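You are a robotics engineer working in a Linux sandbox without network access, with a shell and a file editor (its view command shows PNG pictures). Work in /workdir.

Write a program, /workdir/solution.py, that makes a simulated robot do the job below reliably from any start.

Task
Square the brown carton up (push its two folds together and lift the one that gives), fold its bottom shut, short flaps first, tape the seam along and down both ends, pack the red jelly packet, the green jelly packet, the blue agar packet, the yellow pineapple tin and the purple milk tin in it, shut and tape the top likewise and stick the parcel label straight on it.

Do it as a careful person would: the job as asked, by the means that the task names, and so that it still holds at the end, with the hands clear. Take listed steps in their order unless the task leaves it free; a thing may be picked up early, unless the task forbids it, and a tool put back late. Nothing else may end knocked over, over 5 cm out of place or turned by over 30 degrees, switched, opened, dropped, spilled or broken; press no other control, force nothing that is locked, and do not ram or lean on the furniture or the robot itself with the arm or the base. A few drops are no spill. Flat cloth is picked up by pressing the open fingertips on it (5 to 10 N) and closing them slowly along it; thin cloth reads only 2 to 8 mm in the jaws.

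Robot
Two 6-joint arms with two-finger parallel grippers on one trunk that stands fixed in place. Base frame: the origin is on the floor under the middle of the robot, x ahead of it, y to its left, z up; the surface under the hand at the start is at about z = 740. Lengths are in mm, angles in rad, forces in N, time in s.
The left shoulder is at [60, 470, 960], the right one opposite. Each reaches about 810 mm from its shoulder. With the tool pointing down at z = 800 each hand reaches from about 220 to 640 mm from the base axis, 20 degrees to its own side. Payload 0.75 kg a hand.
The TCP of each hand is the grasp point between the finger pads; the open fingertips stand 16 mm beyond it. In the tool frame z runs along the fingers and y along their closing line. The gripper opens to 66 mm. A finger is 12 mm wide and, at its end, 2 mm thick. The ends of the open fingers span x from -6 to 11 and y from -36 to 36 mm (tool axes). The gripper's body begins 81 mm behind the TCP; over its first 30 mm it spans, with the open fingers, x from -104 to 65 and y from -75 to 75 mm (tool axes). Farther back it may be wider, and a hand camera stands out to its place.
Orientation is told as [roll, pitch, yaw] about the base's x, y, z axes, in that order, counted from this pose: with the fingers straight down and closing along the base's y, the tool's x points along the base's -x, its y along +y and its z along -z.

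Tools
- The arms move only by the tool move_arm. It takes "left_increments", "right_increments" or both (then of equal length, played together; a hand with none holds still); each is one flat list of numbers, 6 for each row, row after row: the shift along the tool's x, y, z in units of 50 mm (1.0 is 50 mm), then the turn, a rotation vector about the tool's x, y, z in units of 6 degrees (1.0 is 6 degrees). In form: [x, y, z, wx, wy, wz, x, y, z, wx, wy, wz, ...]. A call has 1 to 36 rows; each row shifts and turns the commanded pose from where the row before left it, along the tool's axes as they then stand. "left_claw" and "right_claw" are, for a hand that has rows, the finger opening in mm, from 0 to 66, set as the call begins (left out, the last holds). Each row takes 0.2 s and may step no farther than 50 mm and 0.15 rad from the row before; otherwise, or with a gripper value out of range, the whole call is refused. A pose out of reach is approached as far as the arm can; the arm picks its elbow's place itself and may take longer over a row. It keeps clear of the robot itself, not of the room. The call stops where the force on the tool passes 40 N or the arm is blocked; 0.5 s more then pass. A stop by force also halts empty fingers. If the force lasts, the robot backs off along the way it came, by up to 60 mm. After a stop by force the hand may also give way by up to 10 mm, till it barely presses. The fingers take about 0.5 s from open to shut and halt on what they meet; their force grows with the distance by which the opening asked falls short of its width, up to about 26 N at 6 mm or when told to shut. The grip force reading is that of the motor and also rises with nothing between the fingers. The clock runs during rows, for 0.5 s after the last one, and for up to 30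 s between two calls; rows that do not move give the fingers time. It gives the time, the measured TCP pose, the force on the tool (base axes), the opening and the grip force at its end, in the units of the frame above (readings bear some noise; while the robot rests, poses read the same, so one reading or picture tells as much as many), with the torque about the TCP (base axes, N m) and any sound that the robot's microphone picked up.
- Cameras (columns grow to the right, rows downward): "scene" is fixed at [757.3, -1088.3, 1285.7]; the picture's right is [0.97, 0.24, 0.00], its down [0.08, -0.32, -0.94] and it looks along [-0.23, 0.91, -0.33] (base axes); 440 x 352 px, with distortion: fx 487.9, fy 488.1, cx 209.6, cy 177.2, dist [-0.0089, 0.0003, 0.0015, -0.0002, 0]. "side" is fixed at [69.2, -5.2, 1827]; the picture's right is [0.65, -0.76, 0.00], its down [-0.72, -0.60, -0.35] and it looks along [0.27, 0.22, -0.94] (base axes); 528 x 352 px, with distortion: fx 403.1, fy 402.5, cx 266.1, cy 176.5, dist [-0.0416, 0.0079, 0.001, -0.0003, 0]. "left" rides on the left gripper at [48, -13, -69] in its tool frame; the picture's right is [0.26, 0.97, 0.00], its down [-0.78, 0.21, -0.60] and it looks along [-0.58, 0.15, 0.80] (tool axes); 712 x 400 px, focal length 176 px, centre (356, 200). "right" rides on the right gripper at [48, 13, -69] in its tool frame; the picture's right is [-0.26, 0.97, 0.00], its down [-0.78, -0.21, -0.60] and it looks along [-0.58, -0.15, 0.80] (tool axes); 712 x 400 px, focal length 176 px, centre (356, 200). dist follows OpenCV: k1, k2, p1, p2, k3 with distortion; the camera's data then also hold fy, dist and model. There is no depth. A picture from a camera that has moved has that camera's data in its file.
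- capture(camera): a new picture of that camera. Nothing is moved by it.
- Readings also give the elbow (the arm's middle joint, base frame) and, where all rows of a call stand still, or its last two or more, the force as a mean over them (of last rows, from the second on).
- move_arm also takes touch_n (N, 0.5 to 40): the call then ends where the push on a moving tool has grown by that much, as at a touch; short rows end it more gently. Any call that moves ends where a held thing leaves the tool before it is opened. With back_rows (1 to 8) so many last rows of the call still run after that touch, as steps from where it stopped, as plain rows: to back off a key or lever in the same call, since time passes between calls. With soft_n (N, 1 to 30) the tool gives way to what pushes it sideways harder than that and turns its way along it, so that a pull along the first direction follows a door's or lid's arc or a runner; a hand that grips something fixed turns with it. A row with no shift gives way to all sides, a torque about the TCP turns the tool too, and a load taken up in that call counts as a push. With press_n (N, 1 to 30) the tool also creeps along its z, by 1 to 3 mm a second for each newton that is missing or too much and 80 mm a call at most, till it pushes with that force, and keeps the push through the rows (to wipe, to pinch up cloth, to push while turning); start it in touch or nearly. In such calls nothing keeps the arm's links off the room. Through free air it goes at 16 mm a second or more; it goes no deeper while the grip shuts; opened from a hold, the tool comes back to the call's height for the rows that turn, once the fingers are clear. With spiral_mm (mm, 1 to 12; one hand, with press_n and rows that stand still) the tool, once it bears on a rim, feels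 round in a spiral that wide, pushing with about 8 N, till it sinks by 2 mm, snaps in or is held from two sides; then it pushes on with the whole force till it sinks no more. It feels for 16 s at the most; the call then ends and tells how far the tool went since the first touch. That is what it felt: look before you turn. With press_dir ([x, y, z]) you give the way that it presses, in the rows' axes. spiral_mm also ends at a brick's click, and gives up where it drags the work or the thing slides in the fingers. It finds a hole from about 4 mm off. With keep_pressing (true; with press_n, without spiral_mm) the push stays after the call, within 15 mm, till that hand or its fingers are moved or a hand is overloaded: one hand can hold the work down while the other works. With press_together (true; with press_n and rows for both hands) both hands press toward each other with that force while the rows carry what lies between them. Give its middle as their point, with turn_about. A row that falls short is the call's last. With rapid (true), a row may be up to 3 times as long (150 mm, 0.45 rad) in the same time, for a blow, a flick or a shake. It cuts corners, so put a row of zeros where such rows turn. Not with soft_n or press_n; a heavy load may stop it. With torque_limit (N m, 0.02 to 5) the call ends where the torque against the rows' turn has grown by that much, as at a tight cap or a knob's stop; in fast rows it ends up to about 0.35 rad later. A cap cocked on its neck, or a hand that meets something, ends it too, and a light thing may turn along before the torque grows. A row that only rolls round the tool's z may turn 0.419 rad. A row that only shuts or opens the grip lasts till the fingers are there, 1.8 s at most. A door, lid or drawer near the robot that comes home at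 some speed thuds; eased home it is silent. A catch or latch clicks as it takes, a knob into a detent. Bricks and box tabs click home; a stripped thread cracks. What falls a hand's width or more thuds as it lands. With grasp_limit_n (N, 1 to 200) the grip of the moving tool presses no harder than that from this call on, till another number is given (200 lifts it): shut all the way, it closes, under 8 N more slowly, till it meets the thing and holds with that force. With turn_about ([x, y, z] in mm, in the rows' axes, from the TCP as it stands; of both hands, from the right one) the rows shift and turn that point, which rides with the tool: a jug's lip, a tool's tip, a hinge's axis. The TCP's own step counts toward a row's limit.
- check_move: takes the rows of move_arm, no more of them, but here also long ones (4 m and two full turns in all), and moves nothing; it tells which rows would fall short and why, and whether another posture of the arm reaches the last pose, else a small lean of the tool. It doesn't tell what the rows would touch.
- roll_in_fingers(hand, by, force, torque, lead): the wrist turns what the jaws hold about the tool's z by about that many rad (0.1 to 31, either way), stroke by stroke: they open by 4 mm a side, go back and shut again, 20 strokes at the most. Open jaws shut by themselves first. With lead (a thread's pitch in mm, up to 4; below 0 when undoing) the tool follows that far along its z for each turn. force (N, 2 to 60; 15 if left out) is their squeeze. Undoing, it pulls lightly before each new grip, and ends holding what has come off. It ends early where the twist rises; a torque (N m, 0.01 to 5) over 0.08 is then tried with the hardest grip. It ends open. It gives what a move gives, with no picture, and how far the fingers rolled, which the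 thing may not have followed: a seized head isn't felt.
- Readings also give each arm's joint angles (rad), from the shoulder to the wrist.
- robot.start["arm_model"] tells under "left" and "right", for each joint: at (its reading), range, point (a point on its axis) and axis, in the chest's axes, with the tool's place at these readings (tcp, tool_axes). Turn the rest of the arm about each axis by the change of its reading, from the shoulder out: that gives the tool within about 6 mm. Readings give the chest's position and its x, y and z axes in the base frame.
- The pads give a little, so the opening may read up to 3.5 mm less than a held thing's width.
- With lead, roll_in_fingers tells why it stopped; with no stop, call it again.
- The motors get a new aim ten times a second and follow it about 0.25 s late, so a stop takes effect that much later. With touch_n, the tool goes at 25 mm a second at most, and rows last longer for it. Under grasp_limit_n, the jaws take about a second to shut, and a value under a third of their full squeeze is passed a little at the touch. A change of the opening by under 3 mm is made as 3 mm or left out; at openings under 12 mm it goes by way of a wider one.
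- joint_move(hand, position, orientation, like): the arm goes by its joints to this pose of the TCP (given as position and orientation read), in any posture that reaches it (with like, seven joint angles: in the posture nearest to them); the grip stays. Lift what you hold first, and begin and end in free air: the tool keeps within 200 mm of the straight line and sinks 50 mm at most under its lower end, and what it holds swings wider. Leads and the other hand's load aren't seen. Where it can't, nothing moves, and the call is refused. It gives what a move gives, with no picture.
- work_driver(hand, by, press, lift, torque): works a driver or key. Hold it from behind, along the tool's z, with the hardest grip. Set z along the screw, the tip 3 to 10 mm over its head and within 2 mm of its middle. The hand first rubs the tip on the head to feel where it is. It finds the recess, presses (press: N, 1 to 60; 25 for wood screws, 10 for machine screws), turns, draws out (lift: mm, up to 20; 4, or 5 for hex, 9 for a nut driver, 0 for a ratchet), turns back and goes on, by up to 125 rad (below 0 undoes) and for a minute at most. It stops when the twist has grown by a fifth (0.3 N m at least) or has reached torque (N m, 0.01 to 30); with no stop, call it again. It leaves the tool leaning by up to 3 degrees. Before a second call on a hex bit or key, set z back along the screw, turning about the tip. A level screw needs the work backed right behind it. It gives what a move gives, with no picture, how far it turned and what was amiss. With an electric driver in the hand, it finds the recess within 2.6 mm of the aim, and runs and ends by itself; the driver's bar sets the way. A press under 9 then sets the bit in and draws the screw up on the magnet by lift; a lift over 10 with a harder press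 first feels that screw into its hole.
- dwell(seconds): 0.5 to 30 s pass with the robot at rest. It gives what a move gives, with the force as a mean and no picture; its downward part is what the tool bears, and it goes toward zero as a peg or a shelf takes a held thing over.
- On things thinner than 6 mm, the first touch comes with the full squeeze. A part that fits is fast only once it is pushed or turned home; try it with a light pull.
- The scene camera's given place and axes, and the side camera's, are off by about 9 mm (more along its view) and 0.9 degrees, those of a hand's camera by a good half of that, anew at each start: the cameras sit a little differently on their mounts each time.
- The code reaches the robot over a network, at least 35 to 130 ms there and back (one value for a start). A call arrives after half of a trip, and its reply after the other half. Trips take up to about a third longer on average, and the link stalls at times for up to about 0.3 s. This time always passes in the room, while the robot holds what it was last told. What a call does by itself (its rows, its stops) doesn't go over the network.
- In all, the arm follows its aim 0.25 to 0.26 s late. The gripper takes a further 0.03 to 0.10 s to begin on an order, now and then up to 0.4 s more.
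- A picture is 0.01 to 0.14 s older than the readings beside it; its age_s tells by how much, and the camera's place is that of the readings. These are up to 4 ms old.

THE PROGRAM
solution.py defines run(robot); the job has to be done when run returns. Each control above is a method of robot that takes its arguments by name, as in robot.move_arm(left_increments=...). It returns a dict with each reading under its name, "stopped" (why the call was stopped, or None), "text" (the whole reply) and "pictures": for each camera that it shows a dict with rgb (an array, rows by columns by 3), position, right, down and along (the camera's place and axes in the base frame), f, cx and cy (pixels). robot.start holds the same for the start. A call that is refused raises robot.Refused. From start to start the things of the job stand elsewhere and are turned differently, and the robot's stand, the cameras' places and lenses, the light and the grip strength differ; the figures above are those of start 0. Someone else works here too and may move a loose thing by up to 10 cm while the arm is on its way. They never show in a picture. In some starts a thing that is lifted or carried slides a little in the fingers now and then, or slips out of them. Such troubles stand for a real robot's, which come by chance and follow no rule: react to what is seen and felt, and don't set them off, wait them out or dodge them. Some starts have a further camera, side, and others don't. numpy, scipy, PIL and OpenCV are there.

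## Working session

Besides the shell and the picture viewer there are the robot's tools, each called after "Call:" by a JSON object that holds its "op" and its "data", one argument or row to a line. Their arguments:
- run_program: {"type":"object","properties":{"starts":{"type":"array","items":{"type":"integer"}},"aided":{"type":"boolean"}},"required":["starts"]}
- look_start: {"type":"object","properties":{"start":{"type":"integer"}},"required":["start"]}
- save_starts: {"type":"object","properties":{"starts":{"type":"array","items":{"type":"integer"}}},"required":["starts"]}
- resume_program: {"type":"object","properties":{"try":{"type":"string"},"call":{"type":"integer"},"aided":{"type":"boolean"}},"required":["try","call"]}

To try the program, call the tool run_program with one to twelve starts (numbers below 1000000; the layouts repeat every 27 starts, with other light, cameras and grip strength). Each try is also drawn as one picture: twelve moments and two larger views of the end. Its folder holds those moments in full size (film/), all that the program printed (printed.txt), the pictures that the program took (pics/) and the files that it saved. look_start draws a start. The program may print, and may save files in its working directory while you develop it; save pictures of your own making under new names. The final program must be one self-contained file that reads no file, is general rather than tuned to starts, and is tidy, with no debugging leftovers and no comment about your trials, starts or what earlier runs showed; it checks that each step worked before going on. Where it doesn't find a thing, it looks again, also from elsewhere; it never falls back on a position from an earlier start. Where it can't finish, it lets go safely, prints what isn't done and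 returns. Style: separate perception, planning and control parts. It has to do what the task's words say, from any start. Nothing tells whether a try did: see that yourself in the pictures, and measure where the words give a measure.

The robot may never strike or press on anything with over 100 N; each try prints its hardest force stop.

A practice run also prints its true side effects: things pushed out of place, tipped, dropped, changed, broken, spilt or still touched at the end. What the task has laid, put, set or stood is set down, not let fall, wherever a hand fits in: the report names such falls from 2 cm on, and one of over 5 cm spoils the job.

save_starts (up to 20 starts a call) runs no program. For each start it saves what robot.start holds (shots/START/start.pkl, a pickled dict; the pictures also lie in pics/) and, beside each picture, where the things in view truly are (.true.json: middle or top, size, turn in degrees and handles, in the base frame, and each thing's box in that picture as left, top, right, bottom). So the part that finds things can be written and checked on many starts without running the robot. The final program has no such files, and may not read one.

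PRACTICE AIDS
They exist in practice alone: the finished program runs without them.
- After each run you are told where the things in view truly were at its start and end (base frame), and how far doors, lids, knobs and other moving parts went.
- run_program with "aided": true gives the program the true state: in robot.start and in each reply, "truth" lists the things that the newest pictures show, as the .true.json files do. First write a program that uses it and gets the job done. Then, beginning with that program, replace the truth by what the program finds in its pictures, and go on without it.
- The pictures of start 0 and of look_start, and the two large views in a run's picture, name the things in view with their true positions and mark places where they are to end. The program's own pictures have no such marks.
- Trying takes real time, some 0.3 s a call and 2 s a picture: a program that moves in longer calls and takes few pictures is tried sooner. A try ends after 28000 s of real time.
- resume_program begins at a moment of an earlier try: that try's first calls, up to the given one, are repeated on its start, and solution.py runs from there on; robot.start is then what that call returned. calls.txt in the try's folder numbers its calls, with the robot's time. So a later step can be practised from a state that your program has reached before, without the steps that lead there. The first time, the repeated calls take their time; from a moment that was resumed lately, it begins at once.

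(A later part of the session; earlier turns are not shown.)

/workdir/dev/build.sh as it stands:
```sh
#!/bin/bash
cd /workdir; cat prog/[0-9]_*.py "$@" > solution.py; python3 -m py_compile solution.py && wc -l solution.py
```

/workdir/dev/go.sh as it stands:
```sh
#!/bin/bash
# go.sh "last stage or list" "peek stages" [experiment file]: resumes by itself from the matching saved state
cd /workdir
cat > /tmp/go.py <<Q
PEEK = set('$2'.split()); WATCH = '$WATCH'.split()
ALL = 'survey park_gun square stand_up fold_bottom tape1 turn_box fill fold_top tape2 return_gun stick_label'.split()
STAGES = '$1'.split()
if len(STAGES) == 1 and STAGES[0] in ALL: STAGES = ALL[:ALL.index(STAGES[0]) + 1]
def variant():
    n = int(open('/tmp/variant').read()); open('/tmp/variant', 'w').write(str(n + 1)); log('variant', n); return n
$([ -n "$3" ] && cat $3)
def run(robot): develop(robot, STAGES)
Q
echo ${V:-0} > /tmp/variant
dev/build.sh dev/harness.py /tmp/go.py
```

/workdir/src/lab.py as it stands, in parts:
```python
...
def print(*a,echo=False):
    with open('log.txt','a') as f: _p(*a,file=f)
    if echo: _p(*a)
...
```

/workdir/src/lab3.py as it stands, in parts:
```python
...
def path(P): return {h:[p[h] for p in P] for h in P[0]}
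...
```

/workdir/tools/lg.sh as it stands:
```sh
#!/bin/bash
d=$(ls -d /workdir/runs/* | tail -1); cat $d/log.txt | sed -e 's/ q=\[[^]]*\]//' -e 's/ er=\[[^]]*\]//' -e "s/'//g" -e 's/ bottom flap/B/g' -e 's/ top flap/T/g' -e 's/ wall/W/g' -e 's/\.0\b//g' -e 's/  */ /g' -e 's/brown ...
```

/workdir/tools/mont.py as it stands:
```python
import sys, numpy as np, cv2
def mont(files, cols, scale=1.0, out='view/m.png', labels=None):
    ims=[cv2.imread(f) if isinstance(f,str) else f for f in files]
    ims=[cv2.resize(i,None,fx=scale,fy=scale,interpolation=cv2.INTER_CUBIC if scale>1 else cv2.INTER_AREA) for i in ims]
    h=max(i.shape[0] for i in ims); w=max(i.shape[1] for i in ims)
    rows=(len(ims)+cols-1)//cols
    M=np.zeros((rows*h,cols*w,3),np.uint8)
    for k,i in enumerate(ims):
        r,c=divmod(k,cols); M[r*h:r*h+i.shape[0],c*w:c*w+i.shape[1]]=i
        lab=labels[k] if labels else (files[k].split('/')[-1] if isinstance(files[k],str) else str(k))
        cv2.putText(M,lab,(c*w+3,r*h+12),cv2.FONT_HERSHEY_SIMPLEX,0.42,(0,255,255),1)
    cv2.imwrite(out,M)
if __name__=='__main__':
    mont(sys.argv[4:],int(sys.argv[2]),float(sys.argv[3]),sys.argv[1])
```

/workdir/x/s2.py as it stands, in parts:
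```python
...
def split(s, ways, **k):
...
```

View /workdir/view/m.png

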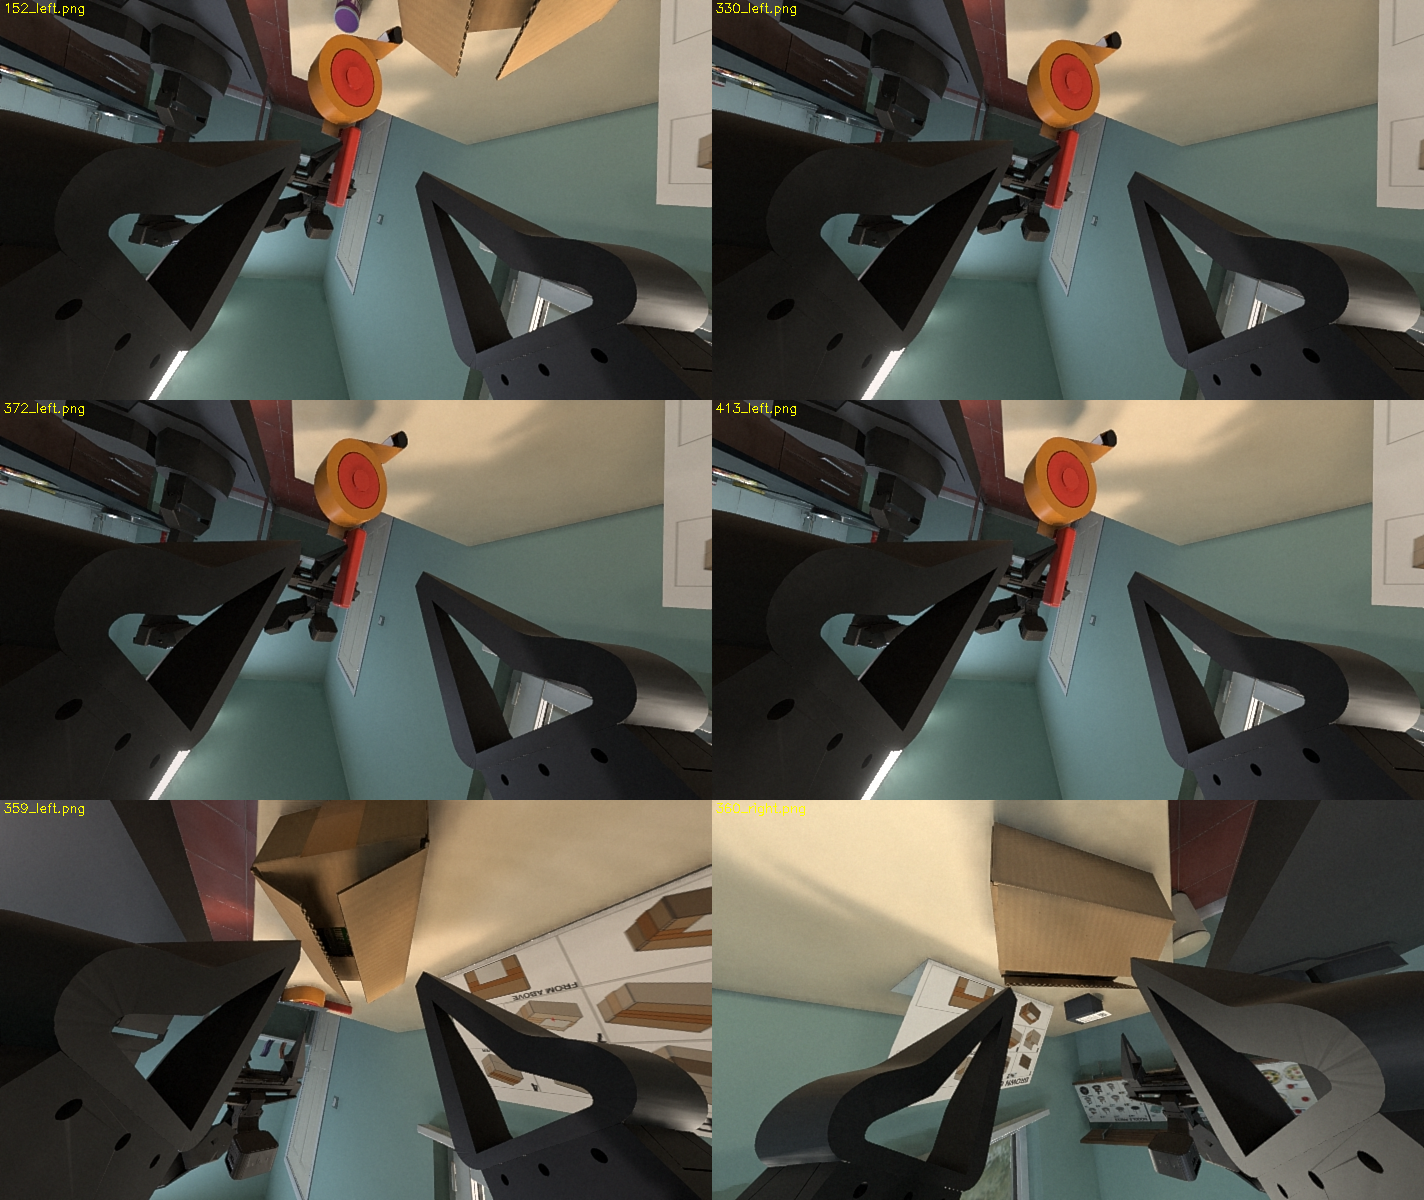

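```bash
cd /workdir && cat dev/harness.py dev/tapestat.py dev/lg.sh dev/x.sh
```

```text
# ---------------------------------------------------------------- development harness
import os, pickle, glob, time, builtins
np.set_printoptions(precision=1, suppress=True, linewidth=220)
def log(*a):
    if os.getcwd().startswith('/workdir/runs'):
        with open('log.txt', 'a') as f: builtins.print(*a, file=f)
    else: builtins.print(*a)
class Spy:
    def __init__(s, robot, n=0):
        s.r = robot; s.start = robot.start; s.n = n; s.Refused = robot.Refused; s.last = robot.start
        s.truth = {t['name']: t for t in robot.start.get('truth', [])}; s.seen = dict(s.truth); s.tag = ''; s.pic = 0
    def __getattr__(s, name):
        def call(**k):
            r = getattr(s.r, name)(**k); s.n += 1
            if name == 'capture':
                s.seen = {t['name']: t for t in r.get('truth', [])}; s.truth.update(s.seen)
                c = k['camera']; p = r['pictures'][c]
                with open('views.pkl', 'ab') as f:
                    pickle.dump(dict(n=s.n, cam=c, tag=s.tag, seen=s.seen, reply={a: b for a, b in s.last.items() if a not in ('pictures', 'truth', 'text', 'arm_model')}, pic={a: b for a, b in p.items() if a != 'rgb'}), f)
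            else: s.last = r
            return r
        return call
_move = Arms.move
def _logged(s, ways, *a, **k):
    err = None
    try: _move(s, ways, *a, **k)
    except Stopped as e: err = e
    r = s.reply; out = []
    for h in ways:
        P = s.pose(h); w = ways[h][-1] if isinstance(ways[h], list) else ways[h]
        out.append(f"{h[0]} {np.round(P.p).astype(int)} e{np.round(P.p - w.p).astype(int)} F{np.round(r[h + '_force']).astype(int)} g{r[h + '_finger_gap']:.0f}/{r[h + '_finger_force']:.0f}")
    log(f"#{s.robot.n} {s.robot.tag}", ' | '.join(out).replace('[ ', '[').replace('  ', ' ').replace('  ', ' '), r.get('heard') or '', 'STOP ' + str(err)[:110] if err else '')
    if err: raise err
Arms.move = _logged
def fmt(x):
    if isinstance(x, Spot): return '(%.0f,%.0f,%.0f)' % astuple(x)
    if isinstance(x, Fit): return f'{np.round(x.values).astype(int)} m{x.match:.2f} n{x.count} s{x.spread[:3].max():.1f}'
    return str(x)
_bf = best_fit
def best_fit(views, build, guesses, spread, kind, *a, **k):
    f = _bf(views, build, guesses, spread, kind, *a, **k); log('   fit', kind, fmt(f)); return f
WATCH = None
def carton_truth(T):
    t = T.get('brown carton') or dict(centre='', yaw=0, tilt='')
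    g = lambda n: '%.0f' % T[n]['now'] if n in T else '?'
    return f"{t['centre']} y{t['yaw']:.0f} t{t['tilt']} sh {g('brown carton right wall')} " + ' '.join(e[0] + ':' + ','.join(g(f'brown carton {w} {e} flap') for w in ('front', 'right', 'back', 'left')) for e in ('bottom', 'top'))
def peek(R, cam='scene'):
    R.capture(camera=cam); T = R.seen
    log('      T', carton_truth(T) if 'gun' not in R.tag else '', *[f"{n}{t['centre']} y{t['yaw']} t{t['tilt']}" for n, t in T.items() if WATCH and any(w in n for w in WATCH) and 'centre' in t and 'yaw' in t])
PEEK = set()
_mv = Arms.move
def _peeking(s, *a, **k):
    try: _mv(s, *a, **k)
    finally:
        if s.robot.tag in PEEK: peek(s.robot)
Arms.move = _peeking
_lg = Job.let_go
def _let_go(s):
    import sys; log('   LETGO', repr(sys.exc_info()[1])[:100]); _lg(s)
Job.let_go = _let_go
def _watch(name):
    f = globals()[name]
    def g(*a, **k):
        r = f(*a, **k)
        if not r if name != 'shows_tape' else r: log('   CHECK', name, r)
        return r
    globals()[name] = g
for _n in 'shows_in_box seam_is_taped ends_are_taped shows_tape fit_to_tape'.split(): _watch(_n)
def fingerprint(r): return np.r_[r['time'], r['left_position'], r['right_position']]
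def develop(robot, stages, resume=None):
    R = Spy(robot); job = Job(R)
    if robot.start['time'] > 0:
        best = None
        for f in sorted(glob.glob('/workdir/runs/*/after_*.pkl'))[-400:]:
            st = pickle.load(open(f, 'rb'))
            if 'print' in st: d = np.abs(st['print'] - fingerprint(robot.start)).sum()
            else:
                try: d = 0.3 + abs(float(open(os.path.dirname(f) + '/calls.txt').readlines()[st['n'] - 1].split()[1]) - robot.start['time'])
                except Exception: continue
            if best is None or d < best[0]: best = (d, f, st)
        d, f, state = best; done = f.split('after_')[1][:-4]; log('RESUMED', f[14:], round(d, 2))
        if d > 2: print('NO MATCH', d); return
        if done in stages: stages = stages[stages.index(done) + 1:]
        R.n = state['n']; job.calibration.__dict__.update(state['cal'])
        for k, v in state['job'].items(): setattr(job, k, thaw(v))
        for h in HANDS:
            a = job.arms.arm[h]; a.command, q, push, a.drag, load = state['arm'][h]; a.goal = Row(q, push); a.load = Load(*load)
    for name in stages:
        R.tag = name
        try: getattr(job, name.rstrip('12'))()
        except Trouble as e:
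            log('TROUBLE', name, repr(e)); print('TROUBLE', name, repr(e)); peek(R); return job
        log('DONE', name, R.n, carton_truth(R.truth)); print(name, R.n, end='; ')
        pickle.dump(dict(n=R.n, print=fingerprint(R.last), cal=job.calibration.__dict__, job={k: freeze(v) for k, v in job.__dict__.items() if k not in ('arms', 'calibration', 'views', 'set_down')},
                         arm={h: (a.command, a.goal.q, a.goal.push, a.drag, astuple(a.load)) for h, a in job.arms.arm.items()}), open(f'after_{name}.pkl', 'wb'))
    return job
def freeze(v):
    if isinstance(v, Box): return ('Box', (freeze(v.spot), v.middle))
    if isinstance(v, (Spot, Good, Hold)): return (type(v).__name__, astuple(v))
    if isinstance(v, dict): return ('dict', [(freeze(a), freeze(b)) for a, b in v.items()])
    return ('raw', v)
def thaw(v):
    if v[0] == 'Box': return Box(thaw(v[1][0]), v[1][1])
    return v[1] if v[0] == 'raw' else {thaw(a): thaw(b) for a, b in v[1]} if v[0] == 'dict' else globals()[v[0]](*v[1])
import re,glob,sys,numpy as np
U=np.array([np.cos(np.radians(-48)),np.sin(np.radians(-48)),0]); V=np.array([-U[1],U[0],0])
for d in sorted(sum([glob.glob(f'/workdir/runs/{int(r):03d}_*') for r in sys.argv[1:]],[])):
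    L=open(d+'/log.txt').read().split('\n'); hold=''
    for i,l in enumerate(L):
        if 'fit gun [' in l: hold=l.split('[')[1].split(']')[0]
        if re.match(r'#\d+ tape\d l ',l) and 'card' in L[i-1] and '|' not in l and re.match(r'#\d+ tape\d l ',L[i+1]) and re.match(r'#\d+ tape\d r ',L[i+2]):
            out=[]
            for m in L[i+1:i+17]:
                g=re.match(r'#\d+ tape\d (.) \[.*?\] e\[(.*?)\] F\[(.*?)\] g\S+ ?(\w*)',m)
                if not g: break
                e=np.array(g[2].split(),float)
                if g[1]=='r': out.append(f'{e@U:3.0f},{e@V:2.0f},{e[2]:3.0f}'+(g[4][:1] or ' '))
            print(d[-3:],l.split()[1][-1],hold,'|'.join(out[1:9]))
#!/bin/bash
# lg.sh run [start] [stage pattern]
for d in /workdir/runs/$(printf %03d $1)_start${2:-*}; do echo "== ${d##*/}"; awk -v p="${3:-.}" '/^#/{on=($2~p)} on||/^TROUBLE/' $d/log.txt | sed -E 's/^(#[0-9]+) [a-z_0-9]+ /\1 /; s/ +$//' | cut -c1-${W:-175}; done
#!/bin/bash
# x.sh expfile "stages" "peek stages" run start stage : experiment methods are added to Job
cd /workdir; R=None; [ -n "$4" ] && R="($4,$5,'$6')"
cat > /tmp/go.py <<P
PEEK = set('$3'.split()); WATCH = '$WATCH'.split()
def variant():
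    n = int(open('/tmp/variant').read()); open('/tmp/variant', 'w').write(str(n + 1)); log('variant', n); return n
$(cat $1)
def run(robot): develop(robot, '$2'.split(), $R)
P
echo ${V:-0} > /tmp/variant
dev/build.sh dev/harness.py /tmp/go.py
[ -n "$4" ] && grep "DONE $6" runs/$(printf %03d $4)_start$5/log.txt | cut -c1-40; true
```

```bash
cd /workdir && python3 - <<'E'
import sys,cv2; sys.path.insert(0,'tools')
from mont import mont
P='runs/120_start1012/pics/'
fs=['332_left','359_left','401_left','442_left','483_left','565_left']
mont([cv2.imread(P+f+'.png')[0:220,220:480] for f in fs],3,2.0,labels=fs)
P='runs/120_start1014/pics/'
import glob
print([f.split('/')[-1][:-4] for f in sorted(glob.glob(P+'*.png'))][30:])
E
```

```text
['075_left', '076_right', '097_left', '098_right', '116_left', '117_right', '126_left', '127_right', '136_left', '137_right', '139_right', '150_left', '152_left', '181_left', '182_right', '184_left', '185_right', '187_left', '188_right', '191_right', '201_left', '203_left', '231_left', '232_right', '234_left', '235_right', '248_left', '249_right', '259_left', '260_right', '269_left', '270_right', '272_left', '278_right', '285_left', '287_left', '293_right', '299_left', '302_left', '308_right', '314_left', '316_left', '328_left', '330_left', '336_right', '343_left', '345_right', '351_left', '358_right', '360_left', '361_right', '365_left', '366_right', '382_left', '383_right', '386_right', '395_left', '397_left', '424_left', '425_right', '427_right', '436_left', '438_left', '465_left', '466_right', '468_right', '477_left', '479_left', '506_left', '507_right', '509_left', '510_right', '513_right', '527_right', '529_right', '532_left', '533_right', '536_left', '553_right']
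```

View /workdir/view/m.png

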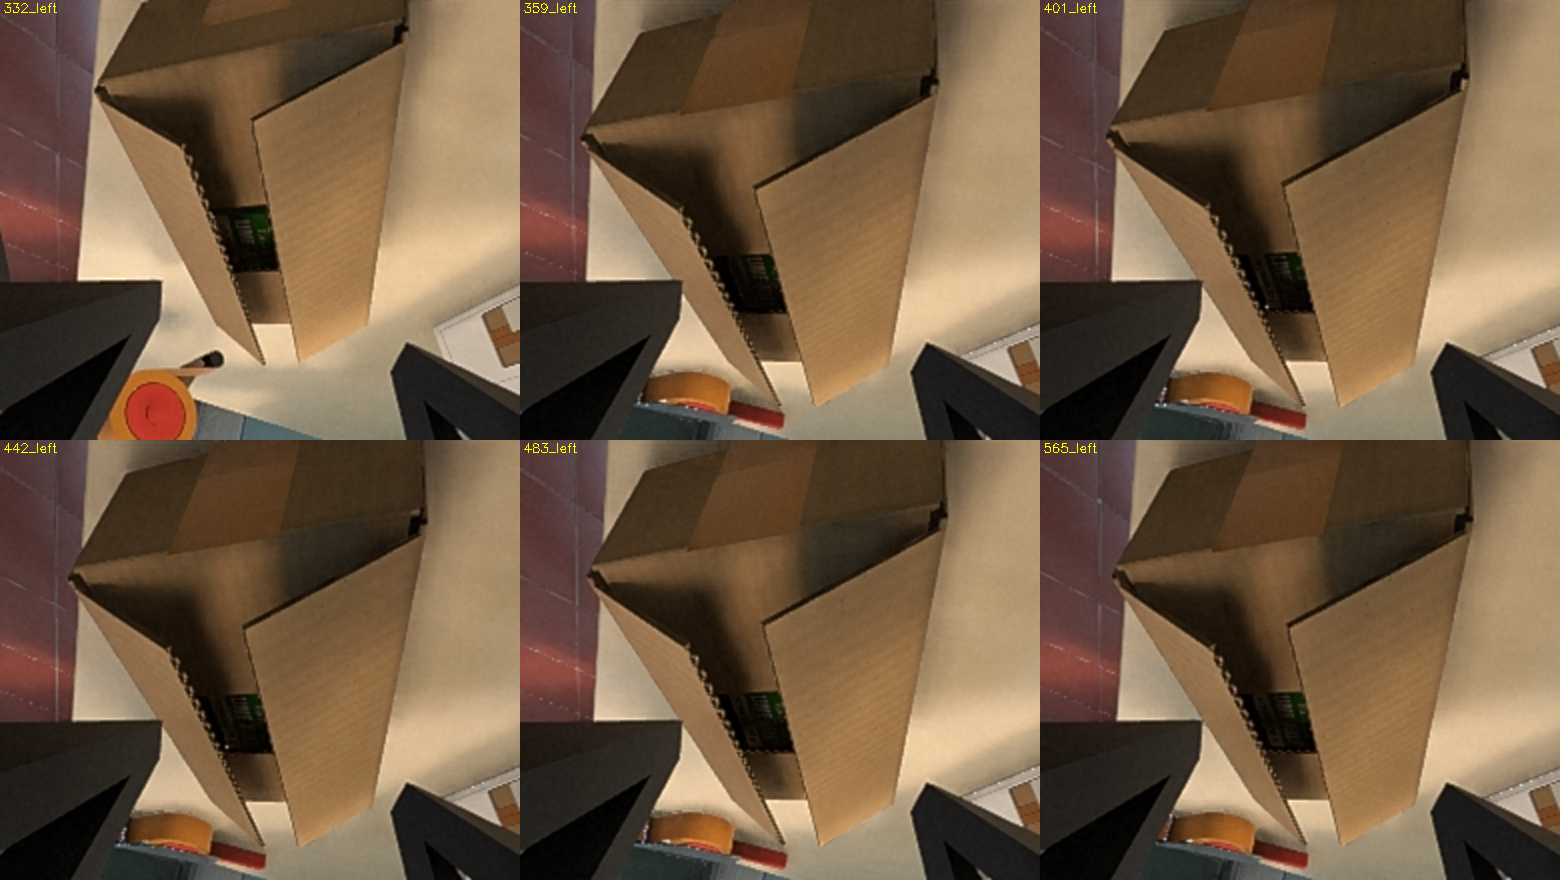

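```bash
cd /workdir && WATCH="gun" dev/go.sh stick_label "tape2 fold_top return_gun"
```

```text
2579 solution.py
```

Call:
{"op": "run_program", "data": {
  "starts": [1012,1013,1014,1015],
  "aided": true
}}

```text
start 1012: the program ran to its end; ended at 1342 s after 714 calls; force stops 0; side effects: none; picture: runs/121_start1012/film.png
truly, at the start (base frame, mm): brown carton middle [436.0, 137.0, 742.0], turned -117.0 degrees; red jelly packet middle [330.0, 400.0, 755.0], turned -103.0 degrees; brown carton inside top [401.0, 155.0, 818.0], turned -117.0 degrees; green jelly packet middle [414.0, 395.0, 755.0], turned -94.0 degrees; blue agar packet middle [437.0, 513.0, 752.0], turned -77.0 degrees; yellow pineapple tin middle [344.0, 551.0, 758.0], turned -109.0 degrees; purple milk tin middle [359.0, -288.0, 757.0], turned -69.0 degrees; parcel label middle [538.0, 421.0, 815.0], turned -88.0 degrees; brown carton back bottom flap middle [294.0, 41.0, 751.0], turned to 0.0 degrees (shut 90.0, open 0.0); brown carton right bottom flap middle [284.0, 12.0, 744.0], turned to -0.0 degrees (shut 90.0, open 0.0); brown carton back wall middle [369.0, 3.0, 751.0], turned to 178.0 degrees (shut 90.0, open 0.0); brown carton right wall middle [355.0, -24.0, 744.0], turned to 2.0 degrees (shut 90.0, open 0.0); label feeder middle [564.0, 421.0, 777.0], turned -88.0 degrees; brown carton back top flap middle [444.0, -35.0, 751.0], turned to 0.0 degrees (shut 90.0, open 0.0); brown carton right top flap middle [427.0, -60.0, 744.0], turned to -0.0 degrees (shut 90.0, open 0.0); brown carton front bottom flap middle [361.0, 174.0, 742.0], turned to 0.0 degrees (shut 90.0, open 0.0)
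truly, at the end (base frame, mm): brown carton middle [451.0, 79.0, 787.0], turned -50.0 degrees; red jelly packet middle [461.0, 7.0, 762.0], turned -50.0 degrees; green jelly packet middle [403.0, -43.0, 762.0], turned -51.0 degrees; blue agar packet middle [326.0, 56.0, 759.0], turned -49.0 degrees; yellow pineapple tin middle [378.0, 105.0, 765.0], turned -77.0 degrees; purple milk tin middle [404.0, 46.0, 762.0], turned -101.0 degrees; parcel label middle [538.0, 421.0, 815.0], turned -88.0 degrees; brown carton back top flap middle [361.0, -5.0, 856.0], turned to 53.3 degrees (shut 90.0, open 0.0); brown carton left top flap middle [351.0, 80.0, 830.0], turned to 88.8 degrees (shut 90.0, open 0.0); brown carton front top flap middle [427.0, 60.0, 856.0], turned to 53.0 degrees (shut 90.0, open 0.0); brown carton right top flap middle [437.0, -26.0, 829.0], turned to 89.6 degrees (shut 90.0, open 0.0); brown carton left wall middle [325.0, 108.0, 787.0], turned to 87.4 degrees (shut 90.0, open 0.0); brown carton back wall middle [338.0, -25.0, 787.0], turned to 92.6 degrees (shut 90.0, open 0.0); brown carton right wall middle [463.0, -54.0, 787.0], turned to 87.4 degrees (shut 90.0, open 0.0); brown carton left bottom flap middle [351.0, 80.0, 745.0], turned to 89.7 degrees (shut 90.0, open 0.0); brown carton back bottom flap middle [367.0, 0.0, 742.0], turned to 90.0 degrees (shut 90.0, open 0.0)
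truly, parts that move: brown carton back bottom flap turns from 90 (shut) to 0 (open) degrees: 0 at the start, -1.5 to 90.5 on the way, 90 at the end; brown carton right bottom flap turns from 90 (shut) to 0 (open) degrees: -0 at the start, -1.7 to 172 on the way, 89.8 at the end; brown carton back wall turns from 90 (shut) to 0 (open) degrees: 178 at the start, 45 to 178 on the way, 92.6 at the end; brown carton right wall turns from 90 (shut) to 0 (open) degrees: 2 at the start, 2 to 135 on the way, 87.4 at the end; brown carton back top flap turns from 90 (shut) to 0 (open) degrees: 0 at the start, -78.9 to 90.3 on the way, 53.3 at the end; brown carton right top flap turns from 90 (shut) to 0 (open) degrees: -0 at the start, -76.2 to 113.1 on the way, 89.6 at the end; brown carton front bottom flap turns from 90 (shut) to 0 (open) degrees: 0 at the start, -1 to 90.4 on the way, 90 at the end; brown carton left bottom flap turns from 90 (shut) to 0 (open) degrees: 0 at the start, -1.7 to 172 on the way, 89.7 at the end
survey 36; park_gun 52; square 79; stand_up 95; fold_bottom 111; tape1 153; turn_box 175; fill 254; fold_top 287; TROUBLE tape2 Trouble('the tape does not hold')

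start 1013: the program ran to its end; ended at 891 s after 418 calls; force stops 0; side effects: none; picture: runs/121_start1013/film.png
truly, at the start (base frame, mm): brown carton middle [503.0, 132.0, 742.0], turned -97.0 degrees; red jelly packet middle [356.0, 375.0, 755.0], turned -89.0 degrees; brown carton inside top [464.0, 136.0, 818.0], turned -97.0 degrees; green jelly packet middle [440.0, 334.0, 755.0], turned -95.0 degrees; blue agar packet middle [464.0, 470.0, 752.0], turned -95.0 degrees; yellow pineapple tin middle [394.0, 461.0, 758.0], turned -103.0 degrees; purple milk tin middle [453.0, -332.0, 757.0], turned -107.0 degrees; parcel label middle [626.0, 399.0, 815.0], turned -99.0 degrees; brown carton back bottom flap middle [403.0, -7.0, 751.0], turned to 0.0 degrees (shut 90.0, open 0.0); brown carton right bottom flap middle [403.0, -38.0, 744.0], turned to -0.0 degrees (shut 90.0, open 0.0); brown carton front bottom flap middle [420.0, 141.0, 742.0], turned to 0.0 degrees (shut 90.0, open 0.0); brown carton back wall middle [486.0, -17.0, 751.0], turned to 178.0 degrees (shut 90.0, open 0.0); brown carton right wall middle [483.0, -47.0, 744.0], turned to 2.0 degrees (shut 90.0, open 0.0); brown carton left bottom flap middle [427.0, 171.0, 748.0], turned to 0.0 degrees (shut 90.0, open 0.0); label feeder middle [652.0, 395.0, 777.0], turned -99.0 degrees; brown carton left wall middle [507.0, 162.0, 748.0], turned to 2.0 degrees (shut 90.0, open 0.0)
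truly, at the end (base frame, mm): red jelly packet middle [455.0, 3.0, 762.0], turned -52.0 degrees; brown carton inside top [388.0, 27.0, 748.0], turned -51.0 degrees; green jelly packet middle [399.0, -44.0, 762.0], turned -52.0 degrees; blue agar packet middle [325.0, 58.0, 759.0], turned -50.0 degrees; yellow pineapple tin middle [372.0, 99.0, 765.0], turned -75.0 degrees; purple milk tin middle [404.0, 45.0, 760.0], turned -94.0 degrees; parcel label middle [367.0, 7.0, 835.0], turned -141.0 degrees; red tape gun middle [494.0, -222.0, 769.0], turned 9.0 degrees; label feeder middle [652.0, 395.0, 777.0], turned -99.0 degrees; brown carton left top flap middle [348.0, 79.0, 829.0], turned to 90.0 degrees (shut 90.0, open 0.0); brown carton left wall middle [323.0, 107.0, 787.0], turned to 87.4 degrees (shut 90.0, open 0.0); brown carton front top flap middle [418.0, 51.0, 833.0], turned to 90.3 degrees (shut 90.0, open 0.0); brown carton right top flap middle [432.0, -30.0, 829.0], turned to 90.0 degrees (shut 90.0, open 0.0); brown carton right wall middle [457.0, -59.0, 787.0], turned to 87.4 degrees (shut 90.0, open 0.0); brown carton left bottom flap middle [348.0, 79.0, 745.0], turned to 89.7 degrees (shut 90.0, open 0.0); brown carton back top flap middle [362.0, -2.0, 833.0], turned to 90.3 degrees (shut 90.0, open 0.0)
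truly, parts that move: brown carton back bottom flap turns from 90 (shut) to 0 (open) degrees: 0 at the start, -1.5 to 90.5 on the way, 90 at the end; brown carton right bottom flap turns from 90 (shut) to 0 (open) degrees: -0 at the start, -1.3 to 172 on the way, 89.8 at the end; brown carton front bottom flap turns from 90 (shut) to 0 (open) degrees: 0 at the start, -1.4 to 90.4 on the way, 90 at the end; brown carton back wall turns from 90 (shut) to 0 (open) degrees: 178 at the start, 45 to 178 on the way, 92.6 at the end; brown carton right wall turns from 90 (shut) to 0 (open) degrees: 2 at the start, 2 to 135 on the way, 87.4 at the end; brown carton left bottom flap turns from 90 (shut) to 0 (open) degrees: 0 at the start, -1.2 to 172 on the way, 89.7 at the end; brown carton left wall turns from 90 (shut) to 0 (open) degrees: 2 at the start, 2 to 135 on the way, 87.4 at the end; brown carton left top flap turns from 90 (shut) to 0 (open) degrees: 0 at the start, -71.7 to 113.5 on the way, 90 at the end
survey 36; park_gun 52; square 78; stand_up 94; fold_bottom 110; tape1 152; turn_box 174; fill 253; fold_top 286; tape2 361; return_gun 393; stick_label 418;

start 1014: the program ran to its end; ended at 1204 s after 643 calls; force stops 0; side effects: none; picture: runs/121_start1014/film.png
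truly, at the start (base frame, mm): brown carton middle [445.0, 183.0, 742.0], turned -124.0 degrees; red jelly packet middle [324.0, 436.0, 755.0], turned -102.0 degrees; brown carton inside top [412.0, 205.0, 818.0], turned -124.0 degrees; green jelly packet middle [408.0, 388.0, 755.0], turned -86.0 degrees; blue agar packet middle [427.0, 555.0, 752.0], turned -81.0 degrees; yellow pineapple tin middle [338.0, 532.0, 758.0], turned -67.0 degrees; purple milk tin middle [359.0, -303.0, 757.0], turned -93.0 degrees; parcel label middle [524.0, 481.0, 815.0], turned -108.0 degrees; brown carton right bottom flap middle [278.0, 79.0, 744.0], turned to -0.0 degrees (shut 90.0, open 0.0); brown carton back bottom flap middle [291.0, 106.0, 751.0], turned to 0.0 degrees (shut 90.0, open 0.0); brown carton back wall middle [361.0, 59.0, 751.0], turned to 178.0 degrees (shut 90.0, open 0.0); brown carton back top flap middle [430.0, 12.0, 751.0], turned to 0.0 degrees (shut 90.0, open 0.0); brown carton front bottom flap middle [376.0, 230.0, 742.0], turned to 0.0 degrees (shut 90.0, open 0.0); red tape gun middle [460.0, -165.0, 769.0], turned 10.0 degrees; brown carton left bottom flap middle [396.0, 253.0, 748.0], turned to 0.0 degrees (shut 90.0, open 0.0); brown carton left wall middle [462.0, 208.0, 748.0], turned to 2.0 degrees (shut 90.0, open 0.0)
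truly, at the end (base frame, mm): brown carton middle [467.0, 54.0, 787.0], turned -54.0 degrees; red jelly packet middle [471.0, -20.0, 762.0], turned -57.0 degrees; green jelly packet middle [411.0, -65.0, 762.0], turned -57.0 degrees; blue agar packet middle [344.0, 41.0, 759.0], turned -53.0 degrees; yellow pineapple tin middle [394.0, 83.0, 765.0], turned -42.0 degrees; purple milk tin middle [420.0, 24.0, 760.0], turned -77.0 degrees; parcel label middle [383.0, -12.0, 835.0], turned -143.0 degrees; label feeder middle [549.0, 473.0, 777.0], turned -108.0 degrees; red tape gun middle [450.0, -185.0, 769.0], turned 10.0 degrees; brown carton left top flap middle [368.0, 62.0, 829.0], turned to 90.0 degrees (shut 90.0, open 0.0); brown carton left wall middle [344.0, 92.0, 787.0], turned to 87.4 degrees (shut 90.0, open 0.0); brown carton right top flap middle [446.0, -51.0, 829.0], turned to 90.0 degrees (shut 90.0, open 0.0); brown carton right wall middle [470.0, -81.0, 787.0], turned to 87.4 degrees (shut 90.0, open 0.0); brown carton front top flap middle [436.0, 31.0, 833.0], turned to 90.3 degrees (shut 90.0, open 0.0); brown carton back top flap middle [378.0, -20.0, 833.0], turned to 90.3 degrees (shut 90.0, open 0.0); brown carton back wall middle [347.0, -42.0, 787.0], turned to 92.6 degrees (shut 90.0, open 0.0)
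truly, parts that move: brown carton right bottom flap turns from 90 (shut) to 0 (open) degrees: -0 at the start, -1 to 172 on the way, 89.9 at the end; brown carton back bottom flap turns from 90 (shut) to 0 (open) degrees: 0 at the start, -0.4 to 90.6 on the way, 90 at the end; brown carton back wall turns from 90 (shut) to 0 (open) degrees: 178 at the start, 45 to 178 on the way, 92.6 at the end; brown carton back top flap turns from 90 (shut) to 0 (open) degrees: 0 at the start, -76.6 to 90.3 on the way, 90.3 at the end; brown carton front bottom flap turns from 90 (shut) to 0 (open) degrees: 0 at the start, 0 to 90.5 on the way, 90 at the end; brown carton left bottom flap turns from 90 (shut) to 0 (open) degrees: 0 at the start, -1.3 to 172 on the way, 89.7 at the end; brown carton left wall turns from 90 (shut) to 0 (open) degrees: 2 at the start, 2 to 135 on the way, 87.4 at the end; brown carton left top flap turns from 90 (shut) to 0 (open) degrees: 0 at the start, -73.1 to 112.8 on the way, 90 at the end
survey 36; park_gun 73; square 100; stand_up 116; fold_bottom 132; tape1 174; turn_box 196; fill 275; fold_top 308; tape2 586; return_gun 618; stick_label 643;

start 1015: the program ran to its end; ended at 1197 s after 706 calls; force stops 0; side effects: none; picture: runs/121_start1015/film.png
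truly, at the start (base frame, mm): brown carton middle [457.0, 63.0, 742.0], turned -92.0 degrees; red jelly packet middle [325.0, 286.0, 755.0], turned -85.0 degrees; brown carton inside top [418.0, 64.0, 818.0], turned -92.0 degrees; green jelly packet middle [406.0, 284.0, 755.0], turned -99.0 degrees; blue agar packet middle [422.0, 434.0, 752.0], turned -120.0 degrees; yellow pineapple tin middle [304.0, 443.0, 758.0], turned -90.0 degrees; purple milk tin middle [347.0, -398.0, 757.0], turned -109.0 degrees; parcel label middle [538.0, 374.0, 815.0], turned -75.0 degrees; brown carton back bottom flap middle [369.0, -85.0, 751.0], turned to 0.0 degrees (shut 90.0, open 0.0); brown carton right bottom flap middle [372.0, -115.0, 744.0], turned to -0.0 degrees (shut 90.0, open 0.0); brown carton front bottom flap middle [373.0, 65.0, 742.0], turned to 0.0 degrees (shut 90.0, open 0.0); brown carton back wall middle [452.0, -87.0, 751.0], turned to 178.0 degrees (shut 90.0, open 0.0); brown carton left bottom flap middle [378.0, 95.0, 748.0], turned to 0.0 degrees (shut 90.0, open 0.0); brown carton left wall middle [458.0, 93.0, 748.0], turned to 2.0 degrees (shut 90.0, open 0.0); brown carton back top flap middle [536.0, -90.0, 751.0], turned to 0.0 degrees (shut 90.0, open 0.0); label feeder middle [563.0, 381.0, 777.0], turned -75.0 degrees
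truly, at the end (base frame, mm): brown carton middle [449.0, 57.0, 787.0], turned -51.0 degrees; red jelly packet middle [457.0, -17.0, 762.0], turned -52.0 degrees; brown carton inside top [389.0, 9.0, 748.0], turned -51.0 degrees; green jelly packet middle [400.0, -64.0, 762.0], turned -55.0 degrees; blue agar packet middle [325.0, 37.0, 759.0], turned -51.0 degrees; yellow pineapple tin middle [378.0, 83.0, 765.0], turned -64.0 degrees; purple milk tin middle [399.0, 25.0, 762.0], turned -116.0 degrees; parcel label middle [538.0, 374.0, 815.0], turned -75.0 degrees; label feeder middle [563.0, 381.0, 777.0], turned -75.0 degrees; red tape gun middle [577.0, -551.0, 767.0], turned -148.0 degrees; brown carton left top flap middle [349.0, 61.0, 829.0], turned to 90.0 degrees (shut 90.0, open 0.0); brown carton left wall middle [324.0, 89.0, 787.0], turned to 87.4 degrees (shut 90.0, open 0.0); brown carton front top flap middle [419.0, 33.0, 833.0], turned to 90.3 degrees (shut 90.0, open 0.0)
truly, parts that move: brown carton back bottom flap turns from 90 (shut) to 0 (open) degrees: 0 at the start, 0 to 90.5 on the way, 90.1 at the end; brown carton right bottom flap turns from 90 (shut) to 0 (open) degrees: -0 at the start, -2.7 to 172 on the way, 89.9 at the end; brown carton front bottom flap turns from 90 (shut) to 0 (open) degrees: 0 at the start, 0 to 90.5 on the way, 90.1 at the end; brown carton back wall turns from 90 (shut) to 0 (open) degrees: 178 at the start, 45 to 178 on the way, 92.6 at the end; brown carton left bottom flap turns from 90 (shut) to 0 (open) degrees: 0 at the start, -0.5 to 172 on the way, 89.8 at the end; brown carton left wall turns from 90 (shut) to 0 (open) degrees: 2 at the start, 2 to 135 on the way, 87.4 at the end; brown carton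 back top flap turns from 90 (shut) to 0 (open) degrees: 0 at the start, -78.4 to 90.3 on the way, 90.3 at the end; brown carton right wall turns from 90 (shut) to 0 (open) degrees: 2 at the start, 2 to 89.8 on the way, 87.4 at the end
survey 36; park_gun 52; square 78; stand_up 124; fold_bottom 140; tape1 182; turn_box 204; fill 283; fold_top 324; TROUBLE tape2 Trouble('the tape gun cannot be turned over')
```

```bash
cd /workdir && grep -H -E "STOP|LETGO|CHECK|TROUBLE" runs/121_*/log.txt | cut -c1-200; W=200 dev/lg.sh 121 1012 tape1 | sed -n 1,50p
```

```text
runs/121_start1012/log.txt:TROUBLE tape2 Trouble('the tape does not hold')
runs/121_start1014/log.txt:#42 park_gun r [381 -194 863] e[-89 -15 -116] F[1 1 0] g1/0  STOP stopped in row 7 (right hand): the held thing left the tool; the commanded pose is now the measured one
runs/121_start1014/log.txt:   LETGO Stopped('stopped in row 7 (right hand): the held thing left the tool; the commanded pose is now the 
runs/121_start1014/log.txt:   LETGO Mishap('the gun lies badly in the fingers')
runs/121_start1014/log.txt:#339 tape2 r [420 -431 1034] e[8 2 76] F[2 0 -1] g22/22  STOP stopped in row 12 (right hand): the force on the tool changed by as much as was asked; the commanded pose now 
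runs/121_start1014/log.txt:   CHECK seam_is_taped False
runs/121_start1014/log.txt:   CHECK seam_is_taped False
runs/121_start1015/log.txt:#82 stand_up l [366 85 818] e[2 1 -1] F[-1 2 0] g3/14 | r [357 -126 818] e[-1 3 -1] F[0 0 0] g3/16  STOP stopped in row 1 (right hand): the held thing left the tool; the com
runs/121_start1015/log.txt:   LETGO Stopped('stopped in row 1 (right hand): the held thing left the tool; the commanded pose is now the 
runs/121_start1015/log.txt:#384 tape2 r [414 -530 982] e[2 3 24] F[2 -1 1] g0/26  STOP stopped in row 8 (right hand): the held thing left the tool; the commanded pose is now the measured one
runs/121_start1015/log.txt:   LETGO Mishap('the fingers do not hold the tape gun')
runs/121_start1015/log.txt:   LETGO Unreachable('the right hand cannot reach [664.0, -522.0, 818.0]')
runs/121_start1015/log.txt:   LETGO Unreachable('the right hand cannot reach [662.0, -521.0, 818.0]')
runs/121_start1015/log.txt:   LETGO Unreachable('the right hand cannot reach [663.0, -521.0, 818.0]')
runs/121_start1015/log.txt:   LETGO Unreachable('the right hand cannot reach [663.0, -521.0, 818.0]')
runs/121_start1015/log.txt:   LETGO Unreachable('the right hand cannot reach [664.0, -522.0, 818.0]')
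runs/121_start1015/log.txt:   LETGO Unreachable('the right hand cannot reach [663.0, -521.0, 818.0]')
runs/121_start1015/log.txt:TROUBLE tape2 Trouble('the tape gun cannot be turned over')
== 121_start1012
#112 r [561 -437 859] e[-1 -3 0] F[1 0 3] g66/0
   fit gun None
   fit gun [ 466 -434    1] m0.95 n57 s0.8
#114 r [540 -436 818] e[-1 -3 0] F[12 1 -2] g52/0
#115 r [527 -435 776] e[1 -1 3] F[10 0 -4] g52/0
#116 r [526 -434 776] e[0 0 3] F[4 0 0] g22/11
#117 r [456 -436 915] e[-1 -2 -1] F[9 1 -2] g22/12
#118 r [455 -436 915] e[-2 -2 -1] F[7 0 -4] g22/22
#119 r [392 -436 950] e[-1 -1 -1] F[7 1 -4] g22/21
#120 r [398 -242 1018] e[-1 0 3] F[-7 -1 -5] g22/22
#121 l [360 -24 1076] e[0 -1 2] F[-5 6 -1] g66/0
   fit gun [53 43 42] m0.85 n93 s0.8
#123 l [362 117 1072] e[0 -1 -2] F[7 -7 2] g66/0
   fit card [401  -2 -48  87  52  85  53  85] m0.98 n217 s0.7
#125 l [417 -19 1007] e[-1 -1 0] F[-8 11 -4] g66/0
#126 l [424 -13 922] e[-2 0 0] F[-7 5 18] g66/0
#127 r [283 123 1060] e[0 -2 5] F[-2 -12 -8] g22/21
#128 r [311 107 1056] e[23 -12 3] F[-5 -5 -5] g25/22
#129 r [337 65 1143] e[1 -1 0] F[6 15 1] g22/22 rip, rip
#130 r [335 62 1129] e[-1 -4 3] F[2 6 13] g22/22 rip
#131 r [351 45 1130] e[2 -6 3] F[2 7 12] g22/22 rip
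#132 l [479 90 1009] e[1 -2 1] F[12 -6 -1] g66/0
#134 r [549 -176 1081] e[ 5 -11 -7] F[-8 -2 -1] g24/22 rip
#135 l [374 34 938] e[0 0 2] F[1 0 2] g66/0
#136 l [373 35 924] e[-1 0 1] F[0 4 28] g66/0
#138 r [595 -222 956] e[-4 2 -2] F[1 -5 1] g23/22
#139 r [536 -157 1046] e[-2 1 6] F[11 -1 -4] g24/22
#140 r [479 -242 1152] e[1 -1 0] F[8 2 -4] g23/22 snap
#141 l [372 33 981] e[-2 -2 0] F[1 -1 -5] g66/0
#142 r [388 -432 1019] e[0 -2 4] F[6 1 -3] g22/22
#143 r [412 -430 1011] e[-1 0 2] F[-6 -1 -7] g22/22
#144 r [413 -432 961] e[1 -2 3] F[0 0 0] g22/22
#145 r [544 -430 774] e[-1 0 1] F[-9 -1 4] g22/11
#146 r [547 -431 775] e[2 -1 2] F[-1 0 3] g55/0
#147 r [545 -431 836] e[0 -1 3] F[1 0 -5] g55/0
#148 l [363 114 1028] e[1 -1 1] F[4 -4 -2] g66/0 | r [359 -121 1029] e[-3 -2 2] F[7 6 2] g66/0
   fit taped card [402   0 -50  88  86  89  89  90] m0.89 n279 s0.5
#151 l [295 172 1017] e[1 -1 1] F[6 -6 1] g66/0 | r [453 -184 1019] e[0 -2 2] F[-8 -3 -2] g66/0
DONE tape1 153 [343.0, -48.0, 861.0] y-50 t90 sh 87 b:90,98,90,93 t:0,-0,0,0
TROUBLE tape2 Trouble('the tape does not hold')
```

```bash
cd /workdir && W=200 dev/lg.sh 121 1012 tape2 | sed -n 1,85p | sed 's/red tape gun.*//'
```

```text
== 121_start1012
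#288 r [579 -435 859] e[-1 -5 0] F[2 -1 3] g66/0
      T [456.0, 68.0, 787.0] y-50 t90 sh ? b:90,?,?,90 t:53,89,52,89 
   fit gun None
   fit gun [ 478 -432    0] m0.97 n58 s0.8
#291 r [552 -435 820] e[0 -4 2] F[11 2 -2] g51/0
      T [456.0, 68.0, 787.0] y-50 t90 sh ? b:90,?,?,90 t:53,89,52,89 
#293 r [538 -436 775] e[0 -4 2] F[10 1 -3] g51/0
      T [456.0, 68.0, 787.0] y-50 t90 sh ? b:90,?,?,90 t:53,89,52,89 
#295 r [537 -435 776] e[-1 -3 3] F[9 0 0] g22/10
      T [456.0, 68.0, 787.0] y-50 t90 sh ? b:90,?,?,90 t:53,89,52,89 
#297 r [468 -435 916] e[-1 -3 -1] F[10 1 -4] g22/12
      T [456.0, 68.0, 787.0] y-50 t90 sh ? b:90,?,?,90 t:53,89,52,89 
#299 r [467 -435 916] e[-1 -2 0] F[7 1 -4] g22/22
      T [456.0, 68.0, 787.0] y-50 t90 sh ? b:90,?,?,90 t:53,89,52,89 
#301 r [406 -435 949] e[0 -2 -2] F[8 1 -3] g22/22
      T [456.0, 68.0, 787.0] y-50 t90 sh ? b:90,?,?,90 t:53,89,52,89 
#303 r [398 -243 1019] e[0 -1 3] F[-6 -1 -6] g22/22
      T [456.0, 68.0, 787.0] y-50 t90 sh ? b:90,?,?,90 t:53,89,52,89 
#305 l [355 -24 1079] e[-4 -1 5] F[-4 7 -2] g66/0
      T [456.0, 68.0, 787.0] y-50 t90 sh 87 b:?,?,90,? t:53,89,52,89 
   fit gun [53 45 42] m0.88 n95 s0.8
#308 l [357 135 1002] e[-2 -1 2] F[7 -6 0] g66/0
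      T  y0 t sh 87 b:90,?,90,90 t:53,?,52,89 
   fit card [397  16 -50  92  51  84  53  87] m0.99 n219 s0.7
#311 l [409 -1 936] e[-5 -2 2] F[-8 9 -2] g66/0
      T [456.0, 68.0, 787.0] y-50 t90 sh 87 b:?,?,90,? t:53,89,52,89 
#313 l [417 4 849] e[-6 -1 1] F[-6 4 20] g66/0
      T [456.0, 68.0, 787.0] y-50 t90 sh 87 b:90,?,90,? t:90,90,90,90 
#315 r [286 144 988] e[1 -4 6] F[-3 -12 -4] g22/21
      T [456.0, 68.0, 787.0] y-50 t90 sh 87 b:90,?,90,? t:90,90,90,90 
#317 r [315 128 982] e[25 -14 2] F[-7 -8 -5] g26/22 rip
      T [456.0, 68.0, 787.0] y-50 t90 sh 87 b:90,?,90,? t:90,90,90,90 
#319 r [338 85 1072] e[3 -3 2] F[5 15 -2] g22/18 rip, snap, rip, rip
      T [456.0, 68.0, 787.0] y-50 t90 sh 87 b:90,?,90,? t:90,90,90,90 
#321 r [337 84 1057] e[2 -4 3] F[2 6 16] g22/18
      T [456.0, 68.0, 787.0] y-50 t90 sh 87 b:90,?,90,? t:90,90,90,90 
#323 r [352 66 1058] e[3 -6 4] F[1 9 10] g22/19
      T [456.0, 68.0, 787.0] y-50 t90 sh 87 b:90,?,90,? t:90,90,90,90 
#325 l [474 105 938] e[-4 -2 4] F[12 -5 -2] g66/0
      T [456.0, 68.0, 787.0] y-50 t90 sh 87 b:90,?,?,90 t:90,90,90,90 
#328 r [542 -164 1006] e[ 5 -13 -9] F[-7 -2 -2] g24/22
      T [456.0, 68.0, 787.0] y-50 t90 sh 87 b:90,?,?,90 t:53,90,89,90 
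#330 l [368 51 868] e[-4 -4 6] F[1 -1 5] g66/0
      T [456.0, 68.0, 787.0] y-50 t90 sh ? b:90,?,?,90 t:72,90,88,90 
#332 l [365 52 850] e[-7 -2 2] F[2 -3 20] g66/0
      T [456.0, 68.0, 787.0] y-50 t90 sh ? b:90,?,?,90 t:90,90,90,90 
#335 r [581 -205 883] e[-8 8 -1] F[-5 -5 1] g23/22
      T [456.0, 68.0, 787.0] y-50 t90 sh ? b:90,?,?,90 t:90,90,90,90 
#337 r [527 -140 971] e[-4 3 4] F[10 1 -5] g24/22
      T [456.0, 68.0, 787.0] y-50 t90 sh ? b:90,?,?,90 t:90,90,90,90 
#339 r [470 -227 1079] e[2 -3 0] F[8 3 -4] g24/22
      T [456.0, 68.0, 787.0] y-50 t90 sh ? b:90,?,?,90 t:90,90,90,90 
#341 l [368 52 910] e[-4 -2 3] F[2 -1 -5] g66/0
      T [456.0, 69.0, 787.0] y-50 t90 sh ? b:90,?,?,90 t:53,89,53,89 
#343 r [389 -432 1019] e[2 -2 4] F[7 0 -4] g23/20
      T [456.0, 69.0, 787.0] y-50 t90 sh ? b:90,?,?,90 t:53,89,53,89 
#345 r [413 -433 1011] e[1 -3 3] F[-6 -1 -6] g22/18
      T [456.0, 69.0, 787.0] y-50 t90 sh ? b:90,?,?,90 t:53,89,53,89 
#347 r [413 -434 960] e[1 -4 2] F[1 0 0] g22/19
      T [456.0, 69.0, 787.0] y-50 t90 sh ? b:90,?,?,90 t:53,89,53,89 
#349 r [545 -433 774] e[0 -3 1] F[-9 0 4] g22/11
      T [456.0, 69.0, 787.0] y-50 t90 sh ? b:90,?,?,90 t:53,89,53,89 
#351 r [547 -432 774] e[2 -2 1] F[-4 0 2] g55/0
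      T [456.0, 69.0, 787.0] y-50 t90 sh ? b:90,?,?,90 t:53,89,53,89 
#353 r [546 -432 835] e[1 -2 2] F[1 0 -6] g55/0
      T [456.0, 69.0, 787.0] y-50 t90 sh ? b:90,?,?,90 t:53,89,53,89 
#355 l [356 132 956] e[-3 -2 3] F[6 -6 -1] g66/0 | r [358 -103 956] e[-2 -2 2] F[6 6 -1] g66/0
      T [456.0, 69.0, 787.0] y-50 t90 sh 87 b:?,?,90,90 t:53,89,53,89
   fit taped card [397  20 -50  93  53  86  54  85] m0.99 n309 s0.4
#359 r [579 -435 859] e[-1 -5 0] F[2 0 3] g66/0
      T [456.0, 69.0, 787.0] y-50 t90 sh ? b:90,?,?,90 t:53,89,53,89 
   fit gun None
   fit gun [ 478 -434    1] m0.97 n58 s0.7
#362 r [552 -437 819] e[0 -4 1] F[11 1 -3] g52/0
      T [456.0, 69.0, 787.0] y-50 t90 sh ? b:90,?,?,90 t:53,89,53,89 
#364 r [539 -438 775] e[2 -5 2] F[10 1 -4] g52/0
      T [456.0, 69.0, 787.0] y-50 t90 sh ? b:90,?,?,90 t:53,89,53,89 
#366 r [538 -437 776] e[1 -4 3] F[7 0 0] g23/10
      T [456.0, 69.0, 787.0] y-50 t90 sh ? b:90,?,?,90 t:53,89,53,89 
#368 r [469 -437 916] e[1 -3 -1] F[10 0 -4] g22/11
      T [456.0, 69.0, 787.0] y-50 t90 sh ? b:90,?,?,90 t:53,89,53,89 
#370 r [468 -437 917] e[-1 -3 0] F[9 1 -2] g22/22
      T [456.0, 69.0, 787.0] y-50 t90 sh ? b:90,?,?,90 t:53,89,53,89 
#372 r [405 -437 950] e[0 -3 -1] F[7 0 -4] g22/21
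```

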